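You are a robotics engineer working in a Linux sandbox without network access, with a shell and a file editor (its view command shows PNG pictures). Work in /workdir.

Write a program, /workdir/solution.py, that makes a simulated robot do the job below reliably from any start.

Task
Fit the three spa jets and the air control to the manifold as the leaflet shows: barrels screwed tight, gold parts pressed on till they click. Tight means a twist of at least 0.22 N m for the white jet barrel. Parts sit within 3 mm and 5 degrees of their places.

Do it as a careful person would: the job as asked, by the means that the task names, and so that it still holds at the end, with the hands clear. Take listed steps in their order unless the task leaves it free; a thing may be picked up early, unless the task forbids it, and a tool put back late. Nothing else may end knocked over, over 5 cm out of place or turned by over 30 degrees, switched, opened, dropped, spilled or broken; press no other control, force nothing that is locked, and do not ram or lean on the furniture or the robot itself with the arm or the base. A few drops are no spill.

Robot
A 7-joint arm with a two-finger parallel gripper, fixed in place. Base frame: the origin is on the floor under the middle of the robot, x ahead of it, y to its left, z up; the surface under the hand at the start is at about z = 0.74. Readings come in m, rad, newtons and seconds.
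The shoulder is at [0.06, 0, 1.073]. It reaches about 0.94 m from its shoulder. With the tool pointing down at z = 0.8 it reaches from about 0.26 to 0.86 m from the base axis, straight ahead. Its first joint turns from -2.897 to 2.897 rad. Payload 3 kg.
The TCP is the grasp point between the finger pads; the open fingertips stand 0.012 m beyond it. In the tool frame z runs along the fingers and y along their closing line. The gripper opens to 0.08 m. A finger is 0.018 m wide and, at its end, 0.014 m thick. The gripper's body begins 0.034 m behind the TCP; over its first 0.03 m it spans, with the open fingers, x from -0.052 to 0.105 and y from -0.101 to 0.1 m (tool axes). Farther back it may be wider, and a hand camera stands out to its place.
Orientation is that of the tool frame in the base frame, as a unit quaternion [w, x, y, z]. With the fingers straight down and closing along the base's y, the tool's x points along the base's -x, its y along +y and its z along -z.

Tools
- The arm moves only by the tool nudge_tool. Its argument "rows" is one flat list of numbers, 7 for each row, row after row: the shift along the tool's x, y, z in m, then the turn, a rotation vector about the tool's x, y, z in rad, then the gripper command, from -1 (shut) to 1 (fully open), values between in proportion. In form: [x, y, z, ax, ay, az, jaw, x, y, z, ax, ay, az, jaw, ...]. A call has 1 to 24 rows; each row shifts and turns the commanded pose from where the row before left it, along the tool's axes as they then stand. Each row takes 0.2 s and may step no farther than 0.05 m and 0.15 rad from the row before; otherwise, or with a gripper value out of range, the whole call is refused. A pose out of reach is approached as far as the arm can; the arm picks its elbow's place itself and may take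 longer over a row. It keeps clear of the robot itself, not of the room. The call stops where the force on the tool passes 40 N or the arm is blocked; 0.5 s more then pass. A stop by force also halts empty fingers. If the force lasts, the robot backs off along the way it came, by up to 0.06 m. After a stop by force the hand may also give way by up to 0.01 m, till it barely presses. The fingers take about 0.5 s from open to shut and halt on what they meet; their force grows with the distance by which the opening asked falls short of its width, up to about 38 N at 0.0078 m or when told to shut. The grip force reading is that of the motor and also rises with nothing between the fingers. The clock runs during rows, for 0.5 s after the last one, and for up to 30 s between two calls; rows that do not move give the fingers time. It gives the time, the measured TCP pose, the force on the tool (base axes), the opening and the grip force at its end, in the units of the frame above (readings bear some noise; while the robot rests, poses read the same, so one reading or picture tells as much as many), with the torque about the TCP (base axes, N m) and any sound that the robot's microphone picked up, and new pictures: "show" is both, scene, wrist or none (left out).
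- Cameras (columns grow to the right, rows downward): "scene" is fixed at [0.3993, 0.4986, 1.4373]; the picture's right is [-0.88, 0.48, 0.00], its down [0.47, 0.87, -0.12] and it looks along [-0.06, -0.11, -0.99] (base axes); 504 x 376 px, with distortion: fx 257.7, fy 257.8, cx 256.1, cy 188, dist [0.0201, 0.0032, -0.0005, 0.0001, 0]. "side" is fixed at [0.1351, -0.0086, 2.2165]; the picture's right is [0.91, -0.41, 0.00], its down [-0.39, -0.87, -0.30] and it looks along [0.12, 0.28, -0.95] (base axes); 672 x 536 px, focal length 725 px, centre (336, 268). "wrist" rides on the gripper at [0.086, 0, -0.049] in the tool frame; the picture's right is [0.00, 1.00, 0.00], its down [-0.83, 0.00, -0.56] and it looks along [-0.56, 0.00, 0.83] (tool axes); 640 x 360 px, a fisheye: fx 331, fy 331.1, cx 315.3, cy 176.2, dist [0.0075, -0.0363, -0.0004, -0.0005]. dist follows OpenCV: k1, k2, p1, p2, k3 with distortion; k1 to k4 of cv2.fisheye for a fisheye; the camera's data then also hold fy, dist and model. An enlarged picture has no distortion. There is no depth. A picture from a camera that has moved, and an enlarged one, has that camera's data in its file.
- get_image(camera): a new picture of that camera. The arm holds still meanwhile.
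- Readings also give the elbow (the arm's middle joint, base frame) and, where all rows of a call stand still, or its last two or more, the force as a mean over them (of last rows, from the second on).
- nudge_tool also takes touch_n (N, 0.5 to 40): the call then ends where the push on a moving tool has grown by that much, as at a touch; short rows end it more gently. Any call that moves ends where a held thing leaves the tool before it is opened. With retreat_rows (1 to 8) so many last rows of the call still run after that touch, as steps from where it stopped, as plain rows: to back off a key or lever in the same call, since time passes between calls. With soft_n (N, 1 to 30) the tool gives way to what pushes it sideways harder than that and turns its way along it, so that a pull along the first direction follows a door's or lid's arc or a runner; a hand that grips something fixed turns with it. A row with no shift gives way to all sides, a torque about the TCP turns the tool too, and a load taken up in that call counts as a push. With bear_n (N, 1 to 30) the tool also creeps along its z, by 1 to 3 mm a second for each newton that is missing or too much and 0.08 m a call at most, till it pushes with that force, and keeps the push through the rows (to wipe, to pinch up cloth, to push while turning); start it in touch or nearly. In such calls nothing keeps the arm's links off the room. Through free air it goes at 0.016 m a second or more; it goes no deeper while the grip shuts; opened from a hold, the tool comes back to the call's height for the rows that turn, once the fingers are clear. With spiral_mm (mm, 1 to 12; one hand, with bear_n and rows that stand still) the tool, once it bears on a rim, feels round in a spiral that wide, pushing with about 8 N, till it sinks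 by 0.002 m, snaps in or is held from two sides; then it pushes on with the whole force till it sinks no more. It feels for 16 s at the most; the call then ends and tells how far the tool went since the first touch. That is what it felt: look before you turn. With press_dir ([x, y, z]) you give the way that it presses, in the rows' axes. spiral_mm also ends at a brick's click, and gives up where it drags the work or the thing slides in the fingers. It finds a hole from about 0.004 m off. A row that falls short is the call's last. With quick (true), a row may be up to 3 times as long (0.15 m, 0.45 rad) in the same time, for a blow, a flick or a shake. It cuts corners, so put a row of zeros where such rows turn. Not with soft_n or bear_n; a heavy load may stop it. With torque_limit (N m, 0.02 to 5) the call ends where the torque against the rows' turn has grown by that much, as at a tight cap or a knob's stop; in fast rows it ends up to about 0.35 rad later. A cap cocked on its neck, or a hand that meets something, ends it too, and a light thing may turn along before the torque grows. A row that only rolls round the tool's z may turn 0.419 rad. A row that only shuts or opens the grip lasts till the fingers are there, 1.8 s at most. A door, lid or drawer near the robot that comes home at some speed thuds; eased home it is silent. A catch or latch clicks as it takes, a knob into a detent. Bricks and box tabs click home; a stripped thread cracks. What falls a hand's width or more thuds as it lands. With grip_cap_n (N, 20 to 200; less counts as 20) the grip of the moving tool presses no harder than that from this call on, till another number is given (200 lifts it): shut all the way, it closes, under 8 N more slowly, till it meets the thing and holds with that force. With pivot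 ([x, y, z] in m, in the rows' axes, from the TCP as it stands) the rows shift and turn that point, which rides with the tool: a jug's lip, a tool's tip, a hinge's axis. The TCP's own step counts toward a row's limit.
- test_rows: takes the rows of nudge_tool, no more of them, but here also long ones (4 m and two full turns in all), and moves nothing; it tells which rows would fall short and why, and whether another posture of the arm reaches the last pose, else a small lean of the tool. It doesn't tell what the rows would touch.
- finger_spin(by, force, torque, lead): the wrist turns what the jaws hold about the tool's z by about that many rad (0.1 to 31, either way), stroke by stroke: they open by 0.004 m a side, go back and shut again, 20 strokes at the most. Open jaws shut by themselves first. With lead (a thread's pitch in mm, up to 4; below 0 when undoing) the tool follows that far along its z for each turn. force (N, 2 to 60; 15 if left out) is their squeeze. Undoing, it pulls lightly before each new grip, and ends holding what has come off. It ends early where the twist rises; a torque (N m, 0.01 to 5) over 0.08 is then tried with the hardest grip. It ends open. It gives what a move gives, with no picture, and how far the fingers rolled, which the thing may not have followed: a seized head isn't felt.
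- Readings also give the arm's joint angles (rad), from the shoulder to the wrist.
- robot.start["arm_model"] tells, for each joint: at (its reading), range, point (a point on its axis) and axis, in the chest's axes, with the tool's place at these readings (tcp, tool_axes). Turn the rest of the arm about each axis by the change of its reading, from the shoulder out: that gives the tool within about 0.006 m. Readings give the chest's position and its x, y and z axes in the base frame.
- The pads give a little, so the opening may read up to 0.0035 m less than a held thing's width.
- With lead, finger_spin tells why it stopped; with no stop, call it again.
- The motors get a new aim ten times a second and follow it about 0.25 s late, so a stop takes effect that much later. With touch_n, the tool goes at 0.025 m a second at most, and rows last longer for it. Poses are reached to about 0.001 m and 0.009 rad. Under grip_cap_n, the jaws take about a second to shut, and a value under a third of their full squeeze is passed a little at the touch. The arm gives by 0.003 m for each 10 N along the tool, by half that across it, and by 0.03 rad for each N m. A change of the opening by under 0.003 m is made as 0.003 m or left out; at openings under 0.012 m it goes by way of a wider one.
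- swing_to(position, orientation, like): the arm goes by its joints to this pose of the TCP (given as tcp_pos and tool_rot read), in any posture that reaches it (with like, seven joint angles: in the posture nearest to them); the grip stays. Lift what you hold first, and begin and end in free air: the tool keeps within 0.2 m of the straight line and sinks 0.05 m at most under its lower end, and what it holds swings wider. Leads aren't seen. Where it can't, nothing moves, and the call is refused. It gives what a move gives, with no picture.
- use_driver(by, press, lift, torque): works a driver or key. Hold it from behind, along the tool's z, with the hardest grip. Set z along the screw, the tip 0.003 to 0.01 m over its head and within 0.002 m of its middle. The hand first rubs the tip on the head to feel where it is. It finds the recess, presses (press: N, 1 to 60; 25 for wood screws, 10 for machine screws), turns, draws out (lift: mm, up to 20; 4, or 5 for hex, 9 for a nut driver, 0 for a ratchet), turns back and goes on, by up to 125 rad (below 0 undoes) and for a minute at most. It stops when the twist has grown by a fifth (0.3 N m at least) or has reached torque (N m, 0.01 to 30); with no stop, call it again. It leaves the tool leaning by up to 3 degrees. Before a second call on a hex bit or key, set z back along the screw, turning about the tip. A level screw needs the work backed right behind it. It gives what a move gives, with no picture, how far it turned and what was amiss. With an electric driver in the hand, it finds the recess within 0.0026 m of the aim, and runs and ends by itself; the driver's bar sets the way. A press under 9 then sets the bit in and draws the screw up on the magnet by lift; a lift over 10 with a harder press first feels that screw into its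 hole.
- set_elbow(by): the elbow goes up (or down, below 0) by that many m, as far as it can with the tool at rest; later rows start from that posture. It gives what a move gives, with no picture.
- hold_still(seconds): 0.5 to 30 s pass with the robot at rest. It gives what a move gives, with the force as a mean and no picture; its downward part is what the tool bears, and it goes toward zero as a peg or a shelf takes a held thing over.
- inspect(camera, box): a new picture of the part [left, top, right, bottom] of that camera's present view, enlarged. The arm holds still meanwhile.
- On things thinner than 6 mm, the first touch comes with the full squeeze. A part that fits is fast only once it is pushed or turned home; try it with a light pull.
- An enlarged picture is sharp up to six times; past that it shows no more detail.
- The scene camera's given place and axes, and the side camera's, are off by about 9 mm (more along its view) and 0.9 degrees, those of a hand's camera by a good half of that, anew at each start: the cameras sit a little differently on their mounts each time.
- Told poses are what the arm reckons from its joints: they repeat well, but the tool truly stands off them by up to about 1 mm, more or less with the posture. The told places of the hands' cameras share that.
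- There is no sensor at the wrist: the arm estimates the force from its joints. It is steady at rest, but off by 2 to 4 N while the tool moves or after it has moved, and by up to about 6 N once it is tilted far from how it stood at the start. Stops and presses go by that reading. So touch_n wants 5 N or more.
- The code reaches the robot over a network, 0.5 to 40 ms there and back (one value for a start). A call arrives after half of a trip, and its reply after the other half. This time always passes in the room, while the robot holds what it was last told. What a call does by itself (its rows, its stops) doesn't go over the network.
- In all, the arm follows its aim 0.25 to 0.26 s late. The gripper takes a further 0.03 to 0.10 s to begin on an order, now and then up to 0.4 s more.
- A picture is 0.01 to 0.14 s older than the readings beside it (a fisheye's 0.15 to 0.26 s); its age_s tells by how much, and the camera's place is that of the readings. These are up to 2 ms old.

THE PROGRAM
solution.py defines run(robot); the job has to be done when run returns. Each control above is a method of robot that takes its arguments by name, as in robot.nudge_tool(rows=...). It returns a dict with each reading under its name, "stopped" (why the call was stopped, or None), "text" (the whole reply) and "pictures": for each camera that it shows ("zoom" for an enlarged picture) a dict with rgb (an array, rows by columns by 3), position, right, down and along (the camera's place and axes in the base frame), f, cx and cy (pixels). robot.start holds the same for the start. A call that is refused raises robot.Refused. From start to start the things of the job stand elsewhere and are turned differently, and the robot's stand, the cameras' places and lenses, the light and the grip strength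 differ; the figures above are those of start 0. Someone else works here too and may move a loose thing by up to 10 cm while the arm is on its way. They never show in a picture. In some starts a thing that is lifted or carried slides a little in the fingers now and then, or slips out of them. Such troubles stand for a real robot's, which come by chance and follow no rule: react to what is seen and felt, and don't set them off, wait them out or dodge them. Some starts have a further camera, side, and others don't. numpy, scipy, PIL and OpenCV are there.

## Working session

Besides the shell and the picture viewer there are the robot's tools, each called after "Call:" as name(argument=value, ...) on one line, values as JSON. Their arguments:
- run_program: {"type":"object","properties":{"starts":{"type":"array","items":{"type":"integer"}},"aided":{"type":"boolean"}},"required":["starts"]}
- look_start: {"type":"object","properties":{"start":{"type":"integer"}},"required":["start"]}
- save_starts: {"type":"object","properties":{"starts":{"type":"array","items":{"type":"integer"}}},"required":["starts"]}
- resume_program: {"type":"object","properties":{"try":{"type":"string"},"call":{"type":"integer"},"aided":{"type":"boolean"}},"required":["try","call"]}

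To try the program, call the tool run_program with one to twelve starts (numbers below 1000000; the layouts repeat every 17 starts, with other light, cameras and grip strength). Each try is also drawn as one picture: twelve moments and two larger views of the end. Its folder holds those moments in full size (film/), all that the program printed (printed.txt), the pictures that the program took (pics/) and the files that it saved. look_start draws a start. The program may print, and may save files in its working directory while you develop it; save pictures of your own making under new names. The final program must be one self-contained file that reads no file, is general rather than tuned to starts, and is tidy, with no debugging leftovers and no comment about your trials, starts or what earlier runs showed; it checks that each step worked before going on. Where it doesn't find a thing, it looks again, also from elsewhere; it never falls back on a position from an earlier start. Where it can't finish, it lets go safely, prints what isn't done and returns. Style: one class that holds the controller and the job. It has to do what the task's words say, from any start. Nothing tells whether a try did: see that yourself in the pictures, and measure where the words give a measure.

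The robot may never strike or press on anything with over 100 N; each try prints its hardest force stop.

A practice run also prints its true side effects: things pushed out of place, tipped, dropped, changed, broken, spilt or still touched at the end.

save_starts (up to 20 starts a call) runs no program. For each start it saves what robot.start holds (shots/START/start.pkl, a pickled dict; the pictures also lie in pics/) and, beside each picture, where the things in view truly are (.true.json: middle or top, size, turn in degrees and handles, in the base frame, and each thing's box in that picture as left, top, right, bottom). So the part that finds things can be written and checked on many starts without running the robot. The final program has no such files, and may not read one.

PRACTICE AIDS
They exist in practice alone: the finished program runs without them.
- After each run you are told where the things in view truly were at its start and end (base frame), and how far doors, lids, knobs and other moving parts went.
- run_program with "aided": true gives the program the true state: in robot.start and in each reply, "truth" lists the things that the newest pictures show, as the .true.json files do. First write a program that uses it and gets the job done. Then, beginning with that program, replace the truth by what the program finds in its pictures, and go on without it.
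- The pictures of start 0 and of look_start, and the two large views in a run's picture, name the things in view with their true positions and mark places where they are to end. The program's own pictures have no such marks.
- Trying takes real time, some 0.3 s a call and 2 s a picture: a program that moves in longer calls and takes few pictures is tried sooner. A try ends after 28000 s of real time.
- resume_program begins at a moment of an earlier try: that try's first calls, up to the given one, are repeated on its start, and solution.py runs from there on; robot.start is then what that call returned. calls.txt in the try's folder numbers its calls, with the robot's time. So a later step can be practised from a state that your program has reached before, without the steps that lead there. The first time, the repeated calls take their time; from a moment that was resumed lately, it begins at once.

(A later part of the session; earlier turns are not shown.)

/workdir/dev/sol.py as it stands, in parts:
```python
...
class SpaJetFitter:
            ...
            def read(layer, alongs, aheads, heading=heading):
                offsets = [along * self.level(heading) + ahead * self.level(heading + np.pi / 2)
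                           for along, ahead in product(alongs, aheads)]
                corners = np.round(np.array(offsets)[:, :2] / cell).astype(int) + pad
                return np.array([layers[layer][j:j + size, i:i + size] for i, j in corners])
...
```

```bash
cd /workdir; sed -n 1340,1768p dev/sol.py
```

```text
        """Takes a part of this kind so that it can be held upright over the port."""
        def reluctance(thing):
            return (np.linalg.norm((self.middle(thing) - self.focus)[:2]) + 0.5 * (thing.shape.kind != kind)
                    + 0.3 * max(self.troubles(self.middle(thing), 0.02) - 1, 0))

        for _ in range(10):
            if len(self.snags) > 2 * ATTEMPTS:
                raise Unfinished(f"no {kind} could be taken")
            self.search(kind)
            thing, picture = self.examine(min(self.candidates(kind), key=reluctance))
            if thing is None or thing.shape.kind != kind:
                continue
            self.snags.append(self.middle(thing))
            grasp = self.plan_grasp(thing, self.pose[3])
            if grasp is None and self.make_room(thing):
                continue
            self.fetch(thing, picture, grasp or self.plan_grasp(thing, self.pose[3], room=-0.002))
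            if self.fitting_yaw(port) is not None:
                return
            self.set_down()
        raise Setback(f"no {kind} could be taken upright")

    def make_room(self, thing):
        """Stands a part that keeps the hand from this one farther off; tells whether there was such a part."""
        others = [other for other in self.things if other is not thing]
        grasp = self.plan_grasp(thing, self.heading, others) or self.plan_grasp(thing, self.heading, others, -0.002)
        for other in others if grasp else ():
            if min(self.clearance(pose, grasp.opening, np.array([self.block(other)]))
                   for pose in np.linspace(grasp.pose, grasp.above, 4)) < 0.0025:
                other, picture = self.examine(other)
                if other is not None:
                    self.fetch(other, picture, self.plan_grasp(other, self.pose[3]))
                    self.set_down(shunned=self.middle(thing))
                self.focus = self.middle(thing)
                return True
        return False

    def fetch(self, thing, picture, grasp):
        """Goes to just above a thing, makes sure of its place and takes it."""
        if grasp is None:
            raise Setback(f"the fingers have no room round the {thing.shape.kind}")
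        self.opening = grasp.opening
        self.travel(grasp.above)
        close = self.shoot(self.middle(thing), 0.045)
        seen = self.find_again(thing, close)
        if seen.support > 0.35 and np.linalg.norm(seen.foot - thing.foot) < 0.004:
            thing.foot = self.refine([close, picture], thing.shape, seen.foot, thing.axis, STANDING, np.eye(3)).foot
        elif self.screening(self.middle(thing), self.pose, self.obstacles(without=[thing])) < 1:
            raise Setback(f"the {thing.shape.kind} is no longer where it was")
        self.take(thing, grasp)

    def take(self, thing, grasp):
        """Goes down on a thing from just above it, shuts the fingers and frees it from where it lies."""
        shape, by_wall, anyhow = thing.shape, grasp.hold == "wall", grasp.hold == "anyhow"
        pose = self.grasp_pose(thing, self.floor_under(thing), *grasp.pose[3:], grasp.hold)[0]
        above = grasp.above + pose - grasp.pose
        self.move(above, pose, touch_n=12)
        short = np.linalg.norm(self.pose[:3] - pose[:3])
        if by_wall and thing.axis[2] > 0.995 and short < 0.002:
            pose[2] = self.feel_floor() + 0.5 * MM
        if not (short < 0.014 if anyhow else short < 0.002 and self.move(pose, speed=0.02)):
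            self.move(above, speed=0.05)
            self.bumps.append(pose)
            raise Setback(f"the fingers met something on their way to the {shape.kind}")
        soft = shape.kind == "gasket" and grasp.width > GASKET_SQUASHED
        light = soft and not anyhow and self.on_peg(thing)
        makeshift = anyhow or by_wall and thing.axis[2] < 0.995
        if light:
            gripped = self.grip_lightly()
        else:
            self.set_opening(SQUASH_GRIP if soft else WALL_GRIP if by_wall and thing.axis[2] > 0.95 else 0)
            least = (GASKET_SQUASHED if soft else grasp.width) - 0.005
            gripped = self.gripping() and (makeshift or least < self.width < grasp.width + 0.0015)
        if not gripped:
            self.set_opening(grasp.opening)
            self.move(above, speed=0.05)
            self.upset.add(shape.kind)
            raise Setback(f"the fingers missed the {shape.kind}")
        self.forget(thing)
        centred = [1, anyhow, 1]
        self.held = Record(shape=shape, axis=self.unit(thing.axis @ self.rot * centred),
                           foot=(thing.foot - self.pose[:3]) @ self.rot * centred + [0, WALL_OFFSET * by_wall, 0],
                           width=max(grasp.width, self.width), by_wall=by_wall, soft=soft,
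                           awry=makeshift or soft and not light)
        if light:
            self.lift_off_peg(thing, pose)
        elif self.middle(thing)[2] < self.ports[0, 2]:
            self.ease_out()
        elif not self.move(self.raised(self.pose, 0.012), speed=0.02, touch_n=14) and self.pose[2] < pose[2] + 0.006:
            self.move(pose, speed=0.02)
            self.release()
            self.phantoms.append(self.middle(thing))
            raise Setback(f"what looked like a loose {shape.kind} is fast")

    def feel_floor(self):
        """The TCP's height at which the fingertips touch what lies just under them."""
        self.move(self.raised(self.pose, -0.007), speed=0.012, touch_n=8)
        return self.pose[2]

    def ease_out(self):
        """Draws the held part sideways, if the plate's edge overhangs it."""
        shape, centre = self.held.shape, self.pose[:3] + self.rot @ self.middle(self.held)
        sides = np.array([self.level(self.heading), self.level(self.heading + np.pi / 2)])
        place = sides @ (centre - self.manifold_point(0))
        lean = np.linalg.norm((self.rot @ self.held.axis)[:2])
        lack = np.add(PLATE_HALF, shape.radius + lean * shape.height / 2 + 0.005) - np.abs(place)
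        if lack.min() > 0:
            side, lifted = lack.argmin(), self.raised(self.pose, 0.004)
            self.move(lifted, lifted + np.r_[np.copysign(lack[side], place[side]) * sides[side], 0, 0], touch_n=12)

    def grip_lightly(self):
        """Finds an opening at which the pads just touch the gasket: in a firm grip it would squash and pinch its peg."""
        opening = LIGHT_GRIP
        for attempt in range(10):
            self.set_opening(opening)
            if TOUCH_FORCE <= self.squeeze < 1.5 + 0.5 * attempt:
                return True
            opening += 0.1 * MM if self.squeeze >= TOUCH_FORCE else -0.15 * MM * (1 + attempt // 4)
            self.set_opening(opening + 0.0045)
        return False

    def lift_off_peg(self, thing, pose):
        """Lifts the lightly held gasket and makes sure that its peg is bare."""
        any(self.move(self.raised(pose, 0.025), speed=0.04) for _ in range(3))
        if self.find_again(thing, self.shoot(self.middle(thing), 0.045)).support > SURE:
            self.release()
            self.things.append(thing)
            raise Setback("the gasket stayed on its peg")

    def check_hold(self):
        """Looks at the part in the fingers and notes how it sits there now; tells whether it showed clearly."""
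        held, shape = self.held, self.held.shape
        slack = BENT_IN_HAND if shape.kind == "gasket" else IN_HAND
        picture = self.shoot(self.pose[:3] + self.rot @ self.middle(held), 0.05)
        for turns, shifts in ((np.arange(-2, 3) * 0.12, [0]), (np.arange(-10, 11) * 0.15, (-0.006, 0, 0.006))):
            guesses = []
            for turn, shift in product(turns, shifts):
                rot = self.rot @ Rotation.from_rotvec([0, turn, 0]).as_matrix()
                guesses.append((shape, self.pose[:3] + rot @ held.foot + shift * self.rot[:, 0], rot @ held.axis,
                                self.rot[:, 0]))
            seen = self.match([picture], guesses, 0.015, slack, self.rot, keep=2 * len(shifts))
            if seen.support > SEATED:
                held.foot, held.axis = (seen.foot - self.pose[:3]) @ self.rot, seen.axis @ self.rot
                return True
        self.upset.add(shape.kind)
        return False

    def release(self):
        """Opens the fingers just enough and backs out along them; a finger inside a gasket must come out bare."""
        held, self.held = self.held, None
        self.set_opening(held.width + 0.009)
        self.move(self.pose - np.r_[self.rot[:, 2] * np.clip(held.shape.height, 0.008, 0.03), 0, 0], speed=0.06)
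        if held.by_wall:
            self.check_bare(held, WALL_GRIP)

    def check_bare(self, part, opening):
        """Narrows the fingers to make sure that a released part hasn't come along on one of them."""
        self.set_opening(opening)
        if self.gripping():
            self.held = part
            raise Setback(f"the {part.shape.kind} clung to a finger")

    def standing_pose(self, spot, yaw, pitch):
        """The pose that rests the held part on the table with its middle over a spot."""
        rot, held = self.orient(yaw, pitch), self.held
        height = self.table + self.underside(held.shape, rot @ held.axis) - (rot @ held.foot)[2]
        return self.over(self.table, np.r_[spot[:2] - (rot @ self.middle(held))[:2], height, yaw, pitch])

    def setting_pitch(self):
        """The pitch at which the held part is best set down, and whether it will then stand."""
        held = self.held
        needed = self.upright_pitch(held.axis) if abs(held.axis[1]) < 0.5 else 0.0
        steepest = np.clip(needed, SETTING_PITCH[0] - 0.15, SETTING_PITCH[1] + 0.15)

        def body_clear(pitch):
            pose = self.standing_pose(self.pose, 0, pitch)
            return pose[2] + (self.body @ self.orient(0, pitch)[2]).min() > self.table + 0.006

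        pitch = next(filter(body_clear, np.linspace(steepest, 0, 60)), 0.0)
        stands = np.arccos((self.orient(0, pitch) @ held.axis)[2]) < held.shape.tipping + 0.1
        return pitch if stands or held.axis[2] > 0.7 else 0.0, stands

    def free_place(self, shunned):
        """A free, handy spot of the table, with a yaw and pitch; a part that will lie is turned for the next grasp."""
        held, blocks = self.held, self.obstacles()
        pitch, stands = self.setting_pitch()
        spots = self.ground(self.manifold_point(0), 0.6, 0.03, self.table).reshape(-1, 3)
        if shunned is not None:
            spots = spots[np.linalg.norm(spots - shunned, axis=1) > 0.24]
        options = []
        for spot, free in zip(spots, self.gaps(spots, blocks).min(1) - held.shape.radius):
            if free > 0.035 and self.inside_table(spot) > 0.07 and 0.36 < np.hypot(*(spot - SHOULDER)[:2]) < 0.74:
                cost = (4 * np.linalg.norm((spot - self.pose[:3])[:2]) + 20 * max(0.06 - free, 0)
                        + 0.5 * max(self.troubles(spot, 0.06) - 2, 0))
                options += [(cost + 0.25 * abs(turn), (spot, self.pose[3] + turn, pitch))
                            for turn in np.arange(-12, 13) * np.pi / 6]

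        def hindrance(*poses):
            clear = all(map(self.handy, poses)) and all(
                self.clearance(pose, held.width + 0.012, blocks) > 0.015 for pose in poses)
            return 0 if clear else np.inf

        def next_grasp(spot, yaw, pitch):
            top = self.orient(yaw, pitch) @ held.axis
            yaw = self.wrap(np.arctan2(-top[1], -top[0]), self.azimuth(spot) + 0.8)
            return np.r_[spot + 0.02 * UP, yaw, SETTING_PITCH[0]]

        place = None
        if not stands:
            place = self.cheapest(options, lambda place: hindrance(next_grasp(*place), self.standing_pose(*place)))
        place = place or self.cheapest(options, lambda place: hindrance(self.standing_pose(*place)))
        if place is None:
            raise Setback(f"there is no free spot for the {held.shape.kind}")
        return place

    def set_down(self, shunned=None):
        """Stands the held part on the table, well away from a shunned place, to be taken anew."""
        held, known = self.held, False
        for _ in range(2):
            place, before = self.free_place(shunned), held.axis
            self.travel(self.raised(self.standing_pose(*place), 0.025))
            known = not held.awry and self.check_hold()
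            if before @ held.axis > 0.99:
                break
        pose = self.standing_pose(*place)
        if known:
            self.move(self.raised(pose, 0.005), speed=0.06)
        self.move(pose if held.awry else self.raised(pose, -MM), speed=0.012, touch_n=8)
        thing = Record(shape=held.shape, foot=self.pose[:3] + self.rot @ held.foot, axis=self.rot @ held.axis, sure=False)
        self.release()
        if held.shape.kind != "gasket":
            self.move(self.raised(self.pose, 0.05), speed=0.11)
            self.check_bare(held, held.width - 0.005)
        self.things.append(thing)
        self.focus = self.middle(thing)

    # ---------------------------------------------------------------- fitting

    def stack(self, port):
        """The port and what is fitted to it, as (shape, the foot's height over the plate)."""
        shapes = [self.shapes[kind] for kind, place in self.fitted if place == port]
        return [(self.shapes["port"], 0.0)] + [(shape, shape.seat) for shape in shapes]

    def stack_top(self, port):
        return max(seat + shape.height for shape, seat in self.stack(port))

    def holding_pose(self, port, height, yaw):
        """The pose that holds the part upright over the port, its foot so high over the plate."""
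        pitch = self.upright_pitch(self.held.axis)
        pose = np.r_[self.ports[port] + height * UP - self.orient(yaw, pitch) @ self.held.foot, yaw, pitch]
        under_fingers = [seat + shape.height for shape, seat in self.stack(port) if 2 * shape.radius > self.width - 0.002]
        return self.over(self.ports[port, 2] + max(under_fingers, default=0), pose)

    def fitting_yaw(self, port):
        """The yaw at which the part, as it is held, can be put on the port, if there is one."""
        held = self.held
        lowest = self.stack_top(port) + 0.005 if held.shape.kind == "gasket" else held.shape.seat + 0.0015
        for disregarded, turn in product(([], self.things), (0, -np.pi, -np.pi / 2, -np.pi / 4, -3 * np.pi / 4)):
            blocks = self.obstacles(without=disregarded)
            blocks = blocks[self.gaps(self.ports[[port]], blocks)[0] > 0]
            pose = self.holding_pose(port, held.shape.seat, self.heading + turn)
            foot = pose[:3] + self.orient(*pose[3:]) @ held.foot - self.ports[port]
            if (not held.awry and not held.soft and abs(pose[4]) < FITTING_LEAN and foot[2] < lowest
                    and self.reachable(pose) and self.clearance(pose, held.width + 0.009, blocks) > 0.004):
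                return pose[3]
        return None

    def carry(self, port):
        """Brings the held part to just over the port, upright and on its axis."""
        kind, yaw = self.held.shape.kind, self.fitting_yaw(port)
        for _ in range(3):
            if yaw is None:
                break
            planned = self.holding_pose(port, self.stack_top(port) + 0.012, yaw)
            self.travel(planned)
            yaw = self.fitting_yaw(port) if self.check_hold() else None
            if yaw == planned[3]:
                hover = self.holding_pose(port, self.stack_top(port) + 0.008, yaw)
                if abs(hover[4] - planned[4]) < 0.06 and self.move(hover, speed=0.05):
                    return yaw
        self.set_down()
        raise Setback(f"the {kind} had shifted in the fingers")

    def insert(self, port, yaw):
        """Lowers the held part as far as it goes without pressing or screwing."""
        shape = self.held.shape
        goal = self.holding_pose(port, shape.seat + self.play(shape.kind), yaw)
        if shape.kind == "gasket":
            self.move(self.raised(goal, 0.002), speed=0.012, touch_n=6)
            self.move(self.raised(goal, -MM), speed=0.005, touch_n=6)
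            return
        for force, feel_round in ((10, False), (17, False), (12, True)):
            if feel_round:
                self.send(self.still(4), bear_n=12, spiral_mm=4, press_dir=(-UP @ self.rot).tolist())
                self.aim = self.pose[:3], self.rot
                goal[:2] = self.pose[:2]
            self.move(self.raised(goal, -0.0015), speed=0.016, touch_n=force)
            if self.pose[2] - goal[2] < (0.004 if shape.colour == "gold" else 0.003):
                return
        raise Setback(f"the {shape.kind} didn't go in")

    def push_gasket_down(self, port):
        """Runs the fingertips down both sides of a port, which takes a jammed gasket along."""
        self.opening = 2 * self.shapes["port"].radius + 0.004
        pose = np.r_[self.ports[port] + 0.017 * UP, self.heading, 0]
        self.travel(self.raised(pose, 0.04))
        self.move(pose, touch_n=10)

    def press_home(self):
        """Presses a gold part on till it clicks; where no click is heard, a light pull has to find it fast."""
        for force in (22, 30, 36):
            if not self.clicked():
                self.move(self.raised(self.pose, -0.0003 * force - 0.004), speed=0.015, touch_n=force)
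        if not self.clicked():
            self.move(self.raised(self.pose, 0.002), speed=0.012)
            pulled = self.raised(self.pose, 0.008)
            self.move(pulled, speed=0.012, touch_n=8)
            if pulled[2] - self.pose[2] < 0.003:
                raise Setback(f"the {self.held.shape.kind} didn't click")

    def clicked(self):
        return "snap" in self.heard or "click" in self.heard

    def screw_tight(self, port, height):
        """Screws down the barrel whose foot is so high over the plate, till the twist is tight."""
        shape = self.shapes["barrel"]
        self.opening = shape.width + 0.009
        pose = np.r_[self.ports[port] + UP * (height + shape.grip), self.heading, 0]
        self.travel(self.raised(pose, 0.035))
        self.move(pose, touch_n=12)
        tight = abs(self.pose[2] - pose[2]) < 0.002 and any(self.spin() for _ in range(3))
        self.move(self.raised(self.pose, 0.04), speed=0.06)
        return tight

    def spin(self):
        """Turns the barrel on by about two turns; tells whether the twist got tight."""
        reply = self.take_reading(self.robot.finger_spin(by=12, force=15, torque=TIGHT, lead=THREAD_PITCH))
        self.aim, self.opening = (self.pose[:3], self.rot), self.width
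        return "torque asked" in (reply["stopped"] or "")

    def see_on_port(self, kind, port, turn=0.0, height=0.04):
        """Looks at the port from beside and above; gives the part as it shows there."""
        shape = self.make_shape(kind)
        home = self.ports[port] + shape.seat * UP
        layers = self.stack(port) + [(shape, shape.seat)]
        shape.solid = self.raster([(layer.kind, seat - shape.seat) for layer, seat in layers])
        top = max(self.stack_top(port), shape.seat + shape.height)
        pose = np.r_[self.ports[port] + UP * (top + height), self.heading + turn, 0]
        self.travel(self.raised(pose, max(self.safe_height(pose, self.obstacles(), 0.01) - pose[2], 0)))
        picture = self.shoot(home + UP * shape.height / 2, 0.045)
        guesses = [(shape, home + lift * UP, UP, self.level(pose[3])) for lift in {0, self.play(kind)}]
        return self.match([picture], guesses, 0.014, ON_PORT, keep=2)

    @staticmethod
    def play(kind):
        """How high over its home a part rests when it is only put on."""
        return THREAD_TRAVEL if kind == "barrel" else 0

    def is_home(self, thing, port, play=0.0):
        """Whether a part is upright on the port, at its own height or by the play above it."""
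        off = thing.foot - self.ports[port] - thing.shape.seat * UP
        return thing.axis[2] > np.cos(0.07) and np.hypot(*off[:2]) < 0.002 and -0.002 < off[2] < 0.0025 + play

    def fit(self, kind, port):
        """One attempt at a step, from whatever state the last one left."""
        shape = self.shapes[kind]
        if self.astray is None or not self.find_astray(kind, port):
            if self.held is not None and self.held.shape is not shape:
                self.set_down()
            if self.held is None:
                self.pick(kind, port)
            yaw = self.carry(port)
            self.heard = ""
            self.insert(port, yaw)
            if shape.colour == "gold":
                self.press_home()
            self.release()
        if shape.colour != "gold":
            self.astray = self.ports[port] + self.stack_top(port) * UP
            seen = self.see_on_port(kind, port)
            if kind == "barrel" and seen.support > SEATED and self.is_home(seen, port, THREAD_TRAVEL):
                if not self.screw_tight(port, seen.foot[2] - self.ports[port, 2] - MM):
                    raise Setback("the barrel didn't get tight")
                seen = self.see_on_port(kind, port)
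            if seen.support < SEATED or not self.is_home(seen, port):
                raise Setback(f"the {kind} doesn't sit right")
            self.astray = None

    def do_step(self, kind, port):
        self.focus, self.looks, self.snags, self.bumps = self.ports[port], None, [], []
        for attempt in range(ATTEMPTS):
            try:
                if self.held is not None and attempt % 3 == 2:
                    self.set_down()
                self.fit(kind, port)
                self.fitted.append((kind, port))
                self.upset &= {wanted for wanted, _ in self.missing()}
                return
            except (Setback, self.robot.Refused) as setback:
                print(f"The {kind} for port {port + 1}: {setback}.")
        raise Unfinished(f"the {kind} couldn't be fitted")

    def withdraw(self):
        """Sets down what is still held and lifts the hand clear."""
        for _ in range(2):
            try:
                if self.held is not None:
                    self.set_down()
                self.travel(self.within_reach(np.r_[self.pose[:2], max(self.pose[2], self.table + 0.3), self.pose[3], 0]))
                return
            except (Setback, self.robot.Refused) as setback:
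                print(f"Clearing the hand: {setback}.")
        self.held = None
        self.set_opening(0.08)

    def run(self):
        try:
            self.survey()
            for kind, port in STEPS:
                self.do_step(kind, port)
            print("All parts are fitted.")
        except Unfinished as reason:
            left = ", ".join(f"the {kind} on port {port + 1}" for kind, port in self.missing())
            print(f"Stopping, as {reason}. Not done: {left}.")
        self.withdraw()


def run(robot):
    SpaJetFitter(robot).run()
```

```bash
cd /workdir; cmp dev/sol.py dev/sol_v9.py && cp dev/sol.py solution.py && python3 -c "import ast;ast.parse(open('solution.py').read());print('ok')"; tail -5 solution.py
```

```text
ok
        self.withdraw()


def run(robot):
    SpaJetFitter(robot).run()
```

Call:
run_program(starts=[70,71,72,73,74,75,76,77,78,79,80,81])

```text
start 70: the program ran to its end; ended at 856 s after 369 calls; force stops 0; side effects: none; picture: runs/064_start70/film.png
truly, at the start (base frame, m): black gasket middle [0.218, 0.488, 0.76], turned -46.0 degrees; blue nozzle middle [0.272, 0.4, 0.754], turned 146.0 degrees; silver ball spout middle [0.668, 0.0, 0.756], turned -32.0 degrees; black gasket middle [0.275, 0.544, 0.76], turned -46.0 degrees; blue nozzle middle [0.388, 0.502, 0.754], turned -66.0 degrees; silver ball spout middle [0.621, 0.285, 0.756], turned -159.0 degrees; black gasket middle [0.332, 0.6, 0.76], turned -46.0 degrees; blue nozzle middle [0.127, 0.368, 0.754], turned 70.0 degrees; silver ball spout middle [0.426, 0.454, 0.756], turned -127.0 degrees; red air spool middle [0.702, 0.29, 0.76], turned 14.0 degrees; white jet barrel middle [0.294, 0.734, 0.763], turned 74.0 degrees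; gold face ring middle [0.506, 0.065, 0.752], turned 56.0 degrees; white jet barrel middle [0.306, 0.248, 0.763], turned -92.0 degrees; gold face ring middle [0.749, 0.07, 0.752], turned -16.0 degrees; white jet barrel middle [0.094, 0.553, 0.763], turned 67.0 degrees; gold face ring middle [0.48, 0.392, 0.752], turned -153.0 degrees
truly, at the end (base frame, m): black gasket middle [0.392, 0.379, 0.804], turned -33.0 degrees; blue nozzle middle [0.392, 0.379, 0.824], turned -123.0 degrees; silver ball spout middle [0.334, 0.437, 0.86], turned -33.0 degrees; black gasket middle [0.45, 0.321, 0.804], turned -62.0 degrees; blue nozzle middle [0.45, 0.321, 0.824], turned -156.0 degrees; silver ball spout middle [0.391, 0.379, 0.86], turned -159.0 degrees; black gasket middle [0.333, 0.438, 0.804], turned -98.0 degrees; blue nozzle middle [0.334, 0.437, 0.824], turned 70.0 degrees; silver ball spout middle [0.45, 0.321, 0.86], turned 133.0 degrees; red air spool middle [0.508, 0.263, 0.826], turned 14.0 degrees; white jet barrel middle [0.334, 0.437, 0.829], turned 64.0 degrees; gold face ring middle [0.392, 0.379, 0.855], turned 56.0 degrees; white jet barrel middle [0.45, 0.321, 0.829], turned -146.0 degrees; gold face ring middle [0.334, 0.437, 0.855], turned -16.0 degrees; white jet barrel middle [0.392, 0.379, 0.829], turned 49.0 degrees; gold face ring middle [0.45, 0.321, 0.855], turned 118.0 degrees
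All parts are fitted.

start 71: the program ran to its end; ended at 946 s after 420 calls; force stops 0; side effects: none; picture: runs/064_start71/film.png
truly, at the start (base frame, m): black gasket middle [0.156, 0.683, 0.76], turned -77.0 degrees; blue nozzle middle [0.137, 0.803, 0.754], turned -143.0 degrees; silver ball spout middle [0.547, 0.113, 0.756], turned -139.0 degrees; black gasket middle [0.234, 0.702, 0.76], turned -77.0 degrees; blue nozzle middle [0.298, 0.52, 0.754], turned -1.0 degrees; silver ball spout middle [0.461, 0.221, 0.756], turned 134.0 degrees; black gasket middle [0.312, 0.72, 0.76], turned -77.0 degrees; blue nozzle middle [0.388, 0.434, 0.754], turned -125.0 degrees; silver ball spout middle [0.358, 0.393, 0.756], turned 122.0 degrees; red air spool middle [0.555, 0.283, 0.76], turned -117.0 degrees; white jet barrel middle [0.038, 0.753, 0.763], turned 163.0 degrees; gold face ring middle [0.727, 0.164, 0.752], turned -166.0 degrees; white jet barrel middle [0.07, 0.592, 0.763], turned -87.0 degrees; gold face ring middle [0.57, 0.513, 0.752], turned 173.0 degrees; white jet barrel middle [0.392, 0.656, 0.763], turned -40.0 degrees; gold face ring middle [0.737, 0.43, 0.752], turned -4.0 degrees
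truly, at the end (base frame, m): black gasket middle [0.334, 0.578, 0.804], turned -74.0 degrees; blue nozzle middle [0.334, 0.579, 0.824], turned -143.0 degrees; silver ball spout middle [0.333, 0.579, 0.86], turned -142.0 degrees; black gasket middle [0.393, 0.52, 0.804], turned -84.0 degrees; blue nozzle middle [0.392, 0.521, 0.824], turned 89.0 degrees; silver ball spout middle [0.391, 0.52, 0.86], turned 134.0 degrees; black gasket middle [0.451, 0.462, 0.804], turned -143.0 degrees; blue nozzle middle [0.45, 0.463, 0.824], turned -26.0 degrees; silver ball spout middle [0.45, 0.463, 0.86], turned 173.0 degrees; red air spool middle [0.508, 0.405, 0.826], turned -118.0 degrees; white jet barrel middle [0.334, 0.578, 0.829], turned 150.0 degrees; gold face ring middle [0.334, 0.578, 0.855], turned -166.0 degrees; white jet barrel middle [0.392, 0.52, 0.829], turned -102.0 degrees; gold face ring middle [0.45, 0.462, 0.855], turned -95.0 degrees; white jet barrel middle [0.45, 0.462, 0.829], turned -133.0 degrees; gold face ring middle [0.392, 0.52, 0.855], turned -24.0 degrees
The gasket for port 2: the gasket slipped out of the fingers.
All parts are fitted.

start 72: the program ran to its end; ended at 869 s after 400 calls; force stops 0; side effects: none; picture: runs/064_start72/film.png
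truly, at the start (base frame, m): black gasket middle [0.149, 0.538, 0.76], turned -42.0 degrees; blue nozzle middle [0.37, 0.588, 0.754], turned 64.0 degrees; silver ball spout middle [0.521, 0.127, 0.756], turned -97.0 degrees; black gasket middle [0.203, 0.598, 0.76], turned -42.0 degrees; blue nozzle middle [-0.109, 0.615, 0.754], turned 30.0 degrees; silver ball spout middle [0.606, 0.242, 0.756], turned 76.0 degrees; black gasket middle [0.257, 0.657, 0.76], turned -42.0 degrees; blue nozzle middle [0.108, 0.809, 0.754], turned -163.0 degrees; silver ball spout middle [0.741, 0.229, 0.756], turned 26.0 degrees; red air spool middle [0.536, 0.278, 0.76], turned -4.0 degrees; white jet barrel middle [-0.047, 0.653, 0.763], turned -25.0 degrees; gold face ring middle [0.414, 0.465, 0.752], turned 105.0 degrees; white jet barrel middle [0.077, 0.747, 0.763], turned -30.0 degrees; gold face ring middle [0.393, 0.247, 0.752], turned -90.0 degrees; white jet barrel middle [0.024, 0.572, 0.763], turned 179.0 degrees; gold face ring middle [0.656, 0.33, 0.752], turned -88.0 degrees
truly, at the end (base frame, m): black gasket middle [0.32, 0.449, 0.804], turned 142.0 degrees; blue nozzle middle [0.379, 0.392, 0.824], turned 124.0 degrees; silver ball spout middle [0.321, 0.45, 0.86], turned -97.0 degrees; black gasket middle [0.379, 0.391, 0.804], turned -39.0 degrees; blue nozzle middle [0.263, 0.508, 0.824], turned 11.0 degrees; silver ball spout middle [0.379, 0.392, 0.86], turned 76.0 degrees; black gasket middle [0.263, 0.507, 0.804], turned -10.0 degrees; blue nozzle middle [0.321, 0.45, 0.824], turned -133.0 degrees; silver ball spout middle [0.263, 0.508, 0.86], turned 27.0 degrees; red air spool middle [0.437, 0.334, 0.826], turned -4.0 degrees; white jet barrel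 middle [0.263, 0.508, 0.829], turned -43.0 degrees; gold face ring middle [0.379, 0.392, 0.855], turned 15.0 degrees; white jet barrel middle [0.321, 0.45, 0.829], turned -45.0 degrees; gold face ring middle [0.321, 0.45, 0.855], turned -10.0 degrees; white jet barrel middle [0.379, 0.392, 0.829], turned 163.0 degrees; gold face ring middle [0.263, 0.508, 0.855], turned -89.0 degrees
The cap for port 1: the cap is no longer where it was.
All parts are fitted.

start 73: the program ran to its end; ended at 917 s after 407 calls; force stops 2, the hardest at 40 N; side effects: none; picture: runs/064_start73/film.png
truly, at the start (base frame, m): black gasket middle [0.192, 0.47, 0.76], turned -45.0 degrees; blue nozzle middle [0.362, 0.333, 0.754], turned -37.0 degrees; silver ball spout middle [0.638, -0.026, 0.756], turned 114.0 degrees; black gasket middle [0.248, 0.527, 0.76], turned -45.0 degrees; blue nozzle middle [0.125, 0.539, 0.754], turned -34.0 degrees; silver ball spout middle [0.324, 0.295, 0.756], turned -83.0 degrees; black gasket middle [0.305, 0.583, 0.76], turned -45.0 degrees; blue nozzle middle [0.417, 0.56, 0.754], turned -113.0 degrees; silver ball spout middle [0.569, 0.059, 0.756], turned -42.0 degrees; red air spool middle [0.658, 0.268, 0.76], turned 131.0 degrees; white jet barrel middle [0.029, 0.602, 0.763], turned -140.0 degrees; gold face ring middle [0.77, 0.148, 0.752], turned 117.0 degrees; white jet barrel middle [0.238, 0.844, 0.763], turned -142.0 degrees; gold face ring middle [0.599, 0.167, 0.752], turned 118.0 degrees; white jet barrel middle [0.225, 0.632, 0.763], turned 54.0 degrees; gold face ring middle [0.694, 0.034, 0.752], turned 164.0 degrees
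truly, at the end (base frame, m): black gasket middle [0.37, 0.472, 0.804], turned -63.0 degrees; blue nozzle middle [0.485, 0.357, 0.824], turned 43.0 degrees; silver ball spout middle [0.369, 0.473, 0.86], turned 114.0 degrees; black gasket middle [0.427, 0.415, 0.804], turned -44.0 degrees; blue nozzle middle [0.369, 0.473, 0.824], turned -34.0 degrees; silver ball spout middle [0.485, 0.357, 0.86], turned -83.0 degrees; black gasket middle [0.485, 0.357, 0.804], turned -45.0 degrees; blue nozzle middle [0.428, 0.414, 0.824], turned 166.0 degrees; silver ball spout middle [0.427, 0.415, 0.86], turned -42.0 degrees; red air spool middle [0.543, 0.299, 0.826], turned 131.0 degrees; white jet barrel middle [0.427, 0.414, 0.829], turned -147.0 degrees; gold face ring middle [0.427, 0.414, 0.855], turned 117.0 degrees; white jet barrel middle [0.369, 0.472, 0.829], turned -67.0 degrees; gold face ring middle [0.485, 0.356, 0.855], turned 119.0 degrees; white jet barrel middle [0.485, 0.356, 0.829], turned 39.0 degrees; gold face ring middle [0.369, 0.472, 0.855], turned 164.0 degrees
The nozzle for port 4: the nozzle is no longer where it was.
The barrel for port 3: the barrel doesn't sit right.
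All parts are fitted.

start 74: the program ran to its end; ended at 915 s after 407 calls; force stops 0; side effects: none; picture: runs/064_start74/film.png
truly, at the start (base frame, m): black gasket middle [0.513, 0.266, 0.76], turned -79.0 degrees; blue nozzle middle [0.771, 0.46, 0.754], turned 20.0 degrees; silver ball spout middle [0.496, -0.465, 0.756], turned -25.0 degrees; black gasket middle [0.592, 0.282, 0.76], turned -79.0 degrees; blue nozzle middle [0.67, 0.6, 0.754], turned -171.0 degrees; silver ball spout middle [0.809, -0.442, 0.756], turned -52.0 degrees; black gasket middle [0.67, 0.297, 0.76], turned -79.0 degrees; blue nozzle middle [0.499, 0.382, 0.754], turned -139.0 degrees; silver ball spout middle [0.744, -0.174, 0.756], turned -100.0 degrees; red air spool middle [0.696, -0.353, 0.76], turned 98.0 degrees; white jet barrel middle [0.719, 0.391, 0.763], turned -17.0 degrees; gold face ring middle [0.526, -0.041, 0.752], turned 56.0 degrees; white jet barrel middle [0.533, 0.474, 0.763], turned 36.0 degrees; gold face ring middle [0.619, -0.218, 0.752], turned 98.0 degrees; white jet barrel middle [0.879, 0.293, 0.763], turned -32.0 degrees; gold face ring middle [0.509, -0.341, 0.752], turned -115.0 degrees
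truly, at the end (base frame, m): black gasket middle [0.645, 0.174, 0.804], turned -54.0 degrees; blue nozzle middle [0.645, 0.092, 0.824], turned 90.0 degrees; silver ball spout middle [0.645, 0.174, 0.86], turned -26.0 degrees; black gasket middle [0.646, 0.009, 0.804], turned -106.0 degrees; blue nozzle middle [0.645, 0.173, 0.824], turned -141.0 degrees; silver ball spout middle [0.645, 0.091, 0.86], turned -82.0 degrees; black gasket middle [0.645, 0.091, 0.804], turned -70.0 degrees; blue nozzle middle [0.645, 0.009, 0.824], turned -139.0 degrees; silver ball spout middle [0.645, 0.009, 0.86], turned -99.0 degrees; red air spool middle [0.645, -0.073, 0.826], turned 99.0 degrees; white jet barrel middle [0.645, 0.091, 0.829], turned -31.0 degrees; gold face ring middle [0.645, 0.009, 0.855], turned 126.0 degrees; white jet barrel middle [0.645, 0.173, 0.829], turned 22.0 degrees; gold face ring middle [0.645, 0.091, 0.855], turned 99.0 degrees; white jet barrel middle [0.645, 0.009, 0.829], turned -45.0 degrees; gold face ring middle [0.645, 0.173, 0.855], turned -115.0 degrees
All parts are fitted.

start 75: the program ran to its end; ended at 824 s after 358 calls; force stops 1, the hardest at 40 N; side effects: none; picture: runs/064_start75/film.png
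truly, at the start (base frame, m): black gasket middle [0.575, -0.127, 0.76], turned -132.0 degrees; blue nozzle middle [0.36, -0.135, 0.754], turned 26.0 degrees; silver ball spout middle [0.259, -0.361, 0.756], turned -19.0 degrees; black gasket middle [0.635, -0.181, 0.76], turned -132.0 degrees; blue nozzle middle [0.505, -0.069, 0.754], turned -51.0 degrees; silver ball spout middle [0.451, -0.366, 0.756], turned -70.0 degrees; black gasket middle [0.694, -0.234, 0.76], turned -132.0 degrees; blue nozzle middle [0.538, -0.319, 0.754], turned 121.0 degrees; silver ball spout middle [0.351, -0.447, 0.756], turned 88.0 degrees; red air spool middle [0.08, -0.555, 0.76], turned -169.0 degrees; white jet barrel middle [0.411, -0.181, 0.763], turned 72.0 degrees; gold face ring middle [0.048, -0.486, 0.752], turned -146.0 degrees; white jet barrel middle [0.665, -0.039, 0.763], turned 10.0 degrees; gold face ring middle [0.177, -0.327, 0.752], turned 135.0 degrees; white jet barrel middle [0.849, -0.152, 0.763], turned 100.0 degrees; gold face ring middle [0.146, -0.698, 0.752], turned -162.0 degrees
truly, at the end (base frame, m): black gasket middle [0.356, -0.343, 0.804], turned -30.0 degrees; blue nozzle middle [0.415, -0.286, 0.824], turned 77.0 degrees; silver ball spout middle [0.415, -0.286, 0.86], turned 73.0 degrees; black gasket middle [0.415, -0.286, 0.804], turned -124.0 degrees; blue nozzle middle [0.472, -0.228, 0.824], turned -52.0 degrees; silver ball spout middle [0.357, -0.344, 0.86], turned -150.0 degrees; black gasket middle [0.473, -0.228, 0.804], turned 169.0 degrees; blue nozzle middle [0.357, -0.344, 0.824], turned 52.0 degrees; silver ball spout middle [0.473, -0.228, 0.86], turned -2.0 degrees; red air spool middle [0.299, -0.402, 0.826], turned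 -169.0 degrees; white jet barrel middle [0.356, -0.344, 0.829], turned 154.0 degrees; gold face ring middle [0.414, -0.286, 0.855], turned -156.0 degrees; white jet barrel middle [0.414, -0.286, 0.829], turned 5.0 degrees; gold face ring middle [0.356, -0.344, 0.855], turned 175.0 degrees; white jet barrel middle [0.472, -0.228, 0.829], turned 89.0 degrees; gold face ring middle [0.472, -0.228, 0.855], turned -161.0 degrees
All parts are fitted.

start 76: the program ran to its end; ended at 921 s after 404 calls; force stops 2, the hardest at 40 N; side effects: none; picture: runs/064_start76/film.png
truly, at the start (base frame, m): black gasket middle [0.157, 0.462, 0.76], turned -32.0 degrees; blue nozzle middle [-0.045, 0.646, 0.754], turned 68.0 degrees; silver ball spout middle [0.598, -0.088, 0.756], turned 149.0 degrees; black gasket middle [0.199, 0.529, 0.76], turned -32.0 degrees; blue nozzle middle [0.282, 0.365, 0.754], turned 114.0 degrees; silver ball spout middle [0.743, 0.054, 0.756], turned 124.0 degrees; black gasket middle [0.242, 0.597, 0.76], turned -32.0 degrees; blue nozzle middle [0.198, 0.376, 0.754], turned -122.0 degrees; silver ball spout middle [0.378, 0.219, 0.756], turned -83.0 degrees; red air spool middle [0.587, 0.063, 0.76], turned 114.0 degrees; white jet barrel middle [0.318, 0.671, 0.763], turned 74.0 degrees; gold face ring middle [0.685, -0.069, 0.752], turned 11.0 degrees; white jet barrel middle [0.124, 0.614, 0.763], turned 56.0 degrees; gold face ring middle [0.655, 0.245, 0.752], turned 4.0 degrees; white jet barrel middle [0.225, 0.735, 0.763], turned -4.0 degrees; gold face ring middle [0.657, 0.11, 0.752], turned 140.0 degrees
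truly, at the end (base frame, m): black gasket middle [0.45, 0.321, 0.804], turned 64.0 degrees; blue nozzle middle [0.334, 0.437, 0.824], turned 68.0 degrees; silver ball spout middle [0.334, 0.437, 0.86], turned 149.0 degrees; black gasket middle [0.392, 0.379, 0.804], turned -30.0 degrees; blue nozzle middle [0.45, 0.321, 0.824], turned -156.0 degrees; silver ball spout middle [0.391, 0.379, 0.86], turned 124.0 degrees; black gasket middle [0.333, 0.437, 0.804], turned -32.0 degrees; blue nozzle middle [0.392, 0.379, 0.824], turned -143.0 degrees; silver ball spout middle [0.449, 0.321, 0.86], turned -63.0 degrees; red air spool middle [0.508, 0.263, 0.826], turned 114.0 degrees; white jet barrel middle [0.45, 0.321, 0.829], turned 66.0 degrees; gold face ring middle [0.334, 0.437, 0.855], turned 11.0 degrees; white jet barrel middle [0.392, 0.379, 0.829], turned 40.0 degrees; gold face ring middle [0.45, 0.321, 0.855], turned 3.0 degrees; white jet barrel middle [0.334, 0.437, 0.829], turned -18.0 degrees; gold face ring middle [0.392, 0.379, 0.855], turned 130.0 degrees
The gasket for port 2: the gasket slipped out of the fingers.
All parts are fitted.

start 77: the program ran to its end; ended at 870 s after 391 calls; force stops 0; side effects: none; picture: runs/064_start77/film.png
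truly, at the start (base frame, m): black gasket middle [0.171, 0.558, 0.76], turned -60.0 degrees; blue nozzle middle [0.122, 0.481, 0.754], turned 61.0 degrees; silver ball spout middle [0.299, 0.233, 0.756], turned -104.0 degrees; black gasket middle [0.24, 0.599, 0.76], turned -60.0 degrees; blue nozzle middle [0.224, 0.285, 0.754], turned 9.0 degrees; silver ball spout middle [0.744, 0.037, 0.756], turned -155.0 degrees; black gasket middle [0.31, 0.639, 0.76], turned -60.0 degrees; blue nozzle middle [0.47, 0.424, 0.754], turned 17.0 degrees; silver ball spout middle [0.569, 0.29, 0.756], turned 61.0 degrees; red air spool middle [0.423, 0.081, 0.76], turned -93.0 degrees; white jet barrel middle [0.152, 0.339, 0.763], turned -108.0 degrees; gold face ring middle [0.62, 0.014, 0.752], turned 62.0 degrees; white jet barrel middle [0.02, 0.635, 0.763], turned 137.0 degrees; gold face ring middle [0.624, 0.181, 0.752], turned 22.0 degrees; white jet barrel middle [0.281, 0.812, 0.763], turned 137.0 degrees; gold face ring middle [0.446, 0.19, 0.752], turned -173.0 degrees
truly, at the end (base frame, m): black gasket middle [0.299, 0.473, 0.804], turned -61.0 degrees; blue nozzle middle [0.299, 0.473, 0.824], turned 60.0 degrees; silver ball spout middle [0.357, 0.414, 0.86], turned -104.0 degrees; black gasket middle [0.414, 0.356, 0.804], turned -62.0 degrees; blue nozzle middle [0.356, 0.415, 0.824], turned 9.0 degrees; silver ball spout middle [0.298, 0.472, 0.86], turned -155.0 degrees; black gasket middle [0.356, 0.415, 0.804], turned -80.0 degrees; blue nozzle middle [0.415, 0.356, 0.824], turned -73.0 degrees; silver ball spout middle [0.415, 0.357, 0.86], turned 61.0 degrees; red air spool middle [0.473, 0.299, 0.826], turned -94.0 degrees; white jet barrel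 middle [0.414, 0.356, 0.829], turned -116.0 degrees; gold face ring middle [0.298, 0.472, 0.855], turned 61.0 degrees; white jet barrel middle [0.356, 0.414, 0.829], turned 125.0 degrees; gold face ring middle [0.356, 0.414, 0.855], turned 21.0 degrees; white jet barrel middle [0.298, 0.472, 0.829], turned 54.0 degrees; gold face ring middle [0.414, 0.356, 0.855], turned -134.0 degrees
All parts are fitted.

start 78: the program ran to its end; ended at 1074 s after 477 calls; force stops 1, the hardest at 40 N; side effects: none; picture: runs/064_start78/film.png
truly, at the start (base frame, m): black gasket middle [0.46, -0.041, 0.76], turned -131.0 degrees; blue nozzle middle [0.544, 0.038, 0.754], turned -44.0 degrees; silver ball spout middle [0.3, -0.213, 0.756], turned -35.0 degrees; black gasket middle [0.52, -0.093, 0.76], turned -131.0 degrees; blue nozzle middle [0.535, 0.099, 0.754], turned 178.0 degrees; silver ball spout middle [0.096, -0.38, 0.756], turned 57.0 degrees; black gasket middle [0.58, -0.146, 0.76], turned -131.0 degrees; blue nozzle middle [0.688, -0.085, 0.754], turned 93.0 degrees; silver ball spout middle [-0.031, -0.633, 0.756], turned 171.0 degrees; red air spool middle [0.189, -0.614, 0.76], turned 161.0 degrees; white jet barrel middle [0.792, -0.001, 0.763], turned -7.0 degrees; gold face ring middle [0.188, -0.452, 0.752], turned -6.0 degrees; white jet barrel middle [0.397, -0.158, 0.763], turned 98.0 degrees; gold face ring middle [0.326, -0.628, 0.752], turned -128.0 degrees; white jet barrel middle [0.639, 0.072, 0.763], turned 75.0 degrees; gold face ring middle [0.088, -0.698, 0.752], turned -12.0 degrees
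truly, at the end (base frame, m): black gasket middle [0.472, -0.228, 0.804], turned -126.0 degrees; blue nozzle middle [0.415, -0.286, 0.824], turned -44.0 degrees; silver ball spout middle [0.357, -0.344, 0.86], turned -46.0 degrees; black gasket middle [0.356, -0.343, 0.804], turned -113.0 degrees; blue nozzle middle [0.472, -0.228, 0.824], turned 104.0 degrees; silver ball spout middle [0.414, -0.286, 0.86], turned 57.0 degrees; black gasket middle [0.414, -0.286, 0.804], turned -91.0 degrees; blue nozzle middle [0.357, -0.344, 0.824], turned 93.0 degrees; silver ball spout middle [0.472, -0.228, 0.86], turned 171.0 degrees; red air spool middle [0.299, -0.402, 0.826], turned 161.0 degrees; white jet barrel middle [0.472, -0.228, 0.829], turned -20.0 degrees; gold face ring middle [0.356, -0.344, 0.855], turned -1.0 degrees; white jet barrel middle [0.356, -0.344, 0.829], turned 93.0 degrees; gold face ring middle [0.414, -0.286, 0.855], turned -125.0 degrees; white jet barrel middle [0.414, -0.286, 0.829], turned 61.0 degrees; gold face ring middle [0.472, -0.228, 0.855], turned -12.0 degrees
The gasket for port 3: the gasket is no longer where it was.
The nozzle for port 4: the nozzle slipped out of the fingers.
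The nozzle for port 4: the nozzle is no longer where it was.
All parts are fitted.

start 79: the program ran to its end; ended at 864 s after 386 calls; force stops 0; side effects: none; picture: runs/064_start79/film.png
truly, at the start (base frame, m): black gasket middle [0.475, 0.391, 0.76], turned -91.0 degrees; blue nozzle middle [0.449, 0.214, 0.754], turned -150.0 degrees; silver ball spout middle [0.691, -0.02, 0.756], turned 76.0 degrees; black gasket middle [0.555, 0.389, 0.76], turned -91.0 degrees; blue nozzle middle [0.728, 0.3, 0.754], turned -131.0 degrees; silver ball spout middle [0.606, -0.233, 0.756], turned -100.0 degrees; black gasket middle [0.635, 0.387, 0.76], turned -91.0 degrees; blue nozzle middle [0.586, 0.469, 0.754], turned -112.0 degrees; silver ball spout middle [0.516, -0.023, 0.756], turned -161.0 degrees; red air spool middle [0.576, -0.429, 0.76], turned 108.0 degrees; white jet barrel middle [0.807, 0.323, 0.763], turned 121.0 degrees; gold face ring middle [0.493, -0.238, 0.752], turned 10.0 degrees; white jet barrel middle [0.533, 0.621, 0.763], turned -149.0 degrees; gold face ring middle [0.434, 0.133, 0.752], turned -16.0 degrees; white jet barrel middle [0.469, 0.473, 0.763], turned 134.0 degrees; gold face ring middle [0.704, 0.085, 0.752], turned -166.0 degrees
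truly, at the end (base frame, m): black gasket middle [0.595, 0.223, 0.804], turned -109.0 degrees; blue nozzle middle [0.595, 0.059, 0.824], turned 161.0 degrees; silver ball spout middle [0.595, 0.141, 0.86], turned 35.0 degrees; black gasket middle [0.595, 0.141, 0.804], turned -141.0 degrees; blue nozzle middle [0.595, 0.141, 0.824], turned -131.0 degrees; silver ball spout middle [0.595, 0.223, 0.86], turned -100.0 degrees; black gasket middle [0.594, 0.059, 0.804], turned -79.0 degrees; blue nozzle middle [0.595, 0.223, 0.824], turned -112.0 degrees; silver ball spout middle [0.595, 0.059, 0.86], turned -80.0 degrees; red air spool middle [0.595, -0.023, 0.826], turned 108.0 degrees; white jet barrel middle [0.595, 0.059, 0.829], turned 144.0 degrees; gold face ring middle [0.595, 0.223, 0.855], turned 11.0 degrees; white jet barrel middle [0.595, 0.223, 0.829], turned -163.0 degrees; gold face ring middle [0.595, 0.141, 0.855], turned -16.0 degrees; white jet barrel middle [0.595, 0.141, 0.829], turned 119.0 degrees; gold face ring middle [0.595, 0.059, 0.855], turned 104.0 degrees
The cap for port 1: the cap slipped out of the fingers.
All parts are fitted.

start 80: the program ran to its end; ended at 972 s after 437 calls; force stops 1, the hardest at 40 N; side effects: none; picture: runs/064_start80/film.png
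truly, at the start (base frame, m): black gasket middle [0.273, 0.577, 0.76], turned -32.0 degrees; blue nozzle middle [0.353, 0.829, 0.754], turned 135.0 degrees; silver ball spout middle [0.526, 0.267, 0.756], turned -140.0 degrees; black gasket middle [0.315, 0.645, 0.76], turned -32.0 degrees; blue nozzle middle [0.111, 0.801, 0.754], turned 1.0 degrees; silver ball spout middle [0.481, 0.517, 0.756], turned 159.0 degrees; black gasket middle [0.357, 0.713, 0.76], turned -32.0 degrees; blue nozzle middle [0.412, 0.592, 0.754], turned -121.0 degrees; silver ball spout middle [0.574, 0.095, 0.756], turned 144.0 degrees; red air spool middle [0.735, 0.228, 0.76], turned 65.0 degrees; white jet barrel middle [0.226, 0.771, 0.763], turned 11.0 degrees; gold face ring middle [0.712, -0.014, 0.752], turned -9.0 degrees; white jet barrel middle [0.088, 0.619, 0.763], turned 16.0 degrees; gold face ring middle [0.674, 0.144, 0.752], turned -65.0 degrees; white jet barrel middle [0.467, 0.641, 0.763], turned -165.0 degrees; gold face ring middle [0.438, 0.329, 0.752], turned 165.0 degrees
truly, at the end (base frame, m): black gasket middle [0.521, 0.392, 0.804], turned -31.0 degrees; blue nozzle middle [0.463, 0.45, 0.824], turned 116.0 degrees; silver ball spout middle [0.52, 0.392, 0.86], turned -71.0 degrees; black gasket middle [0.463, 0.45, 0.804], turned -90.0 degrees; blue nozzle middle [0.405, 0.507, 0.824], turned -10.0 degrees; silver ball spout middle [0.462, 0.45, 0.86], turned 70.0 degrees; black gasket middle [0.404, 0.507, 0.804], turned -89.0 degrees; blue nozzle middle [0.521, 0.392, 0.824], turned 149.0 degrees; silver ball spout middle [0.404, 0.507, 0.86], turned 145.0 degrees; red air spool middle [0.579, 0.334, 0.826], turned 65.0 degrees; white jet barrel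 middle [0.462, 0.45, 0.829], turned 0.0 degrees; gold face ring middle [0.404, 0.508, 0.855], turned -9.0 degrees; white jet barrel middle [0.404, 0.508, 0.829], turned 9.0 degrees; gold face ring middle [0.462, 0.45, 0.855], turned -63.0 degrees; white jet barrel middle [0.52, 0.392, 0.829], turned -137.0 degrees; gold face ring middle [0.52, 0.392, 0.855], turned -115.0 degrees
The nozzle for port 3: the nozzle slipped out of the fingers.
All parts are fitted.

start 81: the program ran to its end; ended at 1379 s after 588 calls; force stops 0; side effects: none; picture: runs/064_start81/film.png
truly, at the start (base frame, m): black gasket middle [0.313, 0.488, 0.76], turned -40.0 degrees; blue nozzle middle [0.363, 0.213, 0.754], turned 20.0 degrees; silver ball spout middle [0.697, 0.263, 0.756], turned 101.0 degrees; black gasket middle [0.364, 0.549, 0.76], turned -40.0 degrees; blue nozzle middle [0.326, 0.282, 0.754], turned 156.0 degrees; silver ball spout middle [0.695, 0.336, 0.756], turned -80.0 degrees; black gasket middle [0.416, 0.61, 0.76], turned -40.0 degrees; blue nozzle middle [0.197, 0.534, 0.754], turned 139.0 degrees; silver ball spout middle [0.774, 0.065, 0.756], turned 160.0 degrees; red air spool middle [0.491, 0.13, 0.76], turned 37.0 degrees; white jet barrel middle [0.222, 0.627, 0.763], turned 161.0 degrees; gold face ring middle [0.814, 0.361, 0.752], turned -97.0 degrees; white jet barrel middle [0.152, 0.694, 0.763], turned -116.0 degrees; gold face ring middle [0.604, 0.035, 0.752], turned -169.0 degrees; white jet barrel middle [0.258, 0.354, 0.763], turned 137.0 degrees; gold face ring middle [0.828, 0.113, 0.752], turned -17.0 degrees
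truly, at the end (base frame, m): black gasket middle [0.52, 0.32, 0.804], turned -39.0 degrees; blue nozzle middle [0.521, 0.322, 0.824], turned 20.0 degrees; silver ball spout middle [0.462, 0.379, 0.86], turned 101.0 degrees; black gasket middle [0.463, 0.379, 0.804], turned -60.0 degrees; blue nozzle middle [0.463, 0.379, 0.824], turned 155.0 degrees; silver ball spout middle [0.521, 0.321, 0.86], turned -80.0 degrees; black gasket middle [0.404, 0.436, 0.804], turned -87.0 degrees; blue nozzle middle [0.405, 0.437, 0.824], turned 142.0 degrees; silver ball spout middle [0.405, 0.437, 0.86], turned 100.0 degrees; red air spool middle [0.579, 0.263, 0.826], turned 36.0 degrees; white jet barrel middle [0.404, 0.437, 0.829], turned 159.0 degrees; gold face ring middle [0.52, 0.321, 0.855], turned -7.0 degrees; white jet barrel middle [0.462, 0.379, 0.829], turned -141.0 degrees; gold face ring middle [0.462, 0.379, 0.855], turned -169.0 degrees; white jet barrel middle [0.52, 0.321, 0.829], turned 128.0 degrees; gold face ring middle [0.404, 0.437, 0.855], turned 8.0 degrees
The barrel for port 3: the barrel slipped out of the fingers.
The barrel for port 3: the barrel had shifted in the fingers.
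The spout for port 4: the spout slipped out of the fingers.
The ring for port 4: the fingers met something on their way to the ring.
All parts are fitted.
```

```bash
cd /workdir; ls runs/064_start70 runs/064_start70/film; python3 -c "
from PIL import Image
print(Image.open('runs/064_start70/film.png').size)"; cat dev/mont.py; cat runs/064_start70/printed.txt; tail -12 runs/064_start70/calls.txt
```

```text
runs/064_start70:
calls.txt
film
film.png
pics
printed.txt
solution.py

runs/064_start70/film:
00_0s.png
01_29s.png
02_64s.png
03_99s.png
04_126s.png
05_160s.png
06_202s.png
07_252s.png
08_349s.png
09_537s.png
10_702s.png
11_856s.png
(1280, 1000)
import sys
from PIL import Image, ImageDraw
out=sys.argv[1]; cols=int(sys.argv[2]); sz=int(sys.argv[3]); fs=sys.argv[4:]
ims=[Image.open(f).convert('RGB') for f in fs]
h=max(int(sz*im.height/im.width) for im in ims)
M=Image.new('RGB',(sz*cols,h*((len(ims)+cols-1)//cols)))
for j,im in enumerate(ims):
    im=im.resize((sz,int(sz*im.height/im.width)),Image.LANCZOS)
    ImageDraw.Draw(im).text((3,3),fs[j].split('/')[-1],fill=(255,255,0))
    M.paste(im,((j%cols)*sz,(j//cols)*h))
M.save(out)
All parts are fitted.
358 837.6 s inspect
359 840.2 s nudge_tool
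360 841.3 s nudge_tool
361 842.7 s nudge_tool
362 846.7 s nudge_tool
363 846.7 s inspect
364 848.2 s nudge_tool
365 850.4 s nudge_tool
366 852.0 s nudge_tool
367 852.9 s nudge_tool
368 854.3 s nudge_tool
369 856.4 s nudge_tool
```

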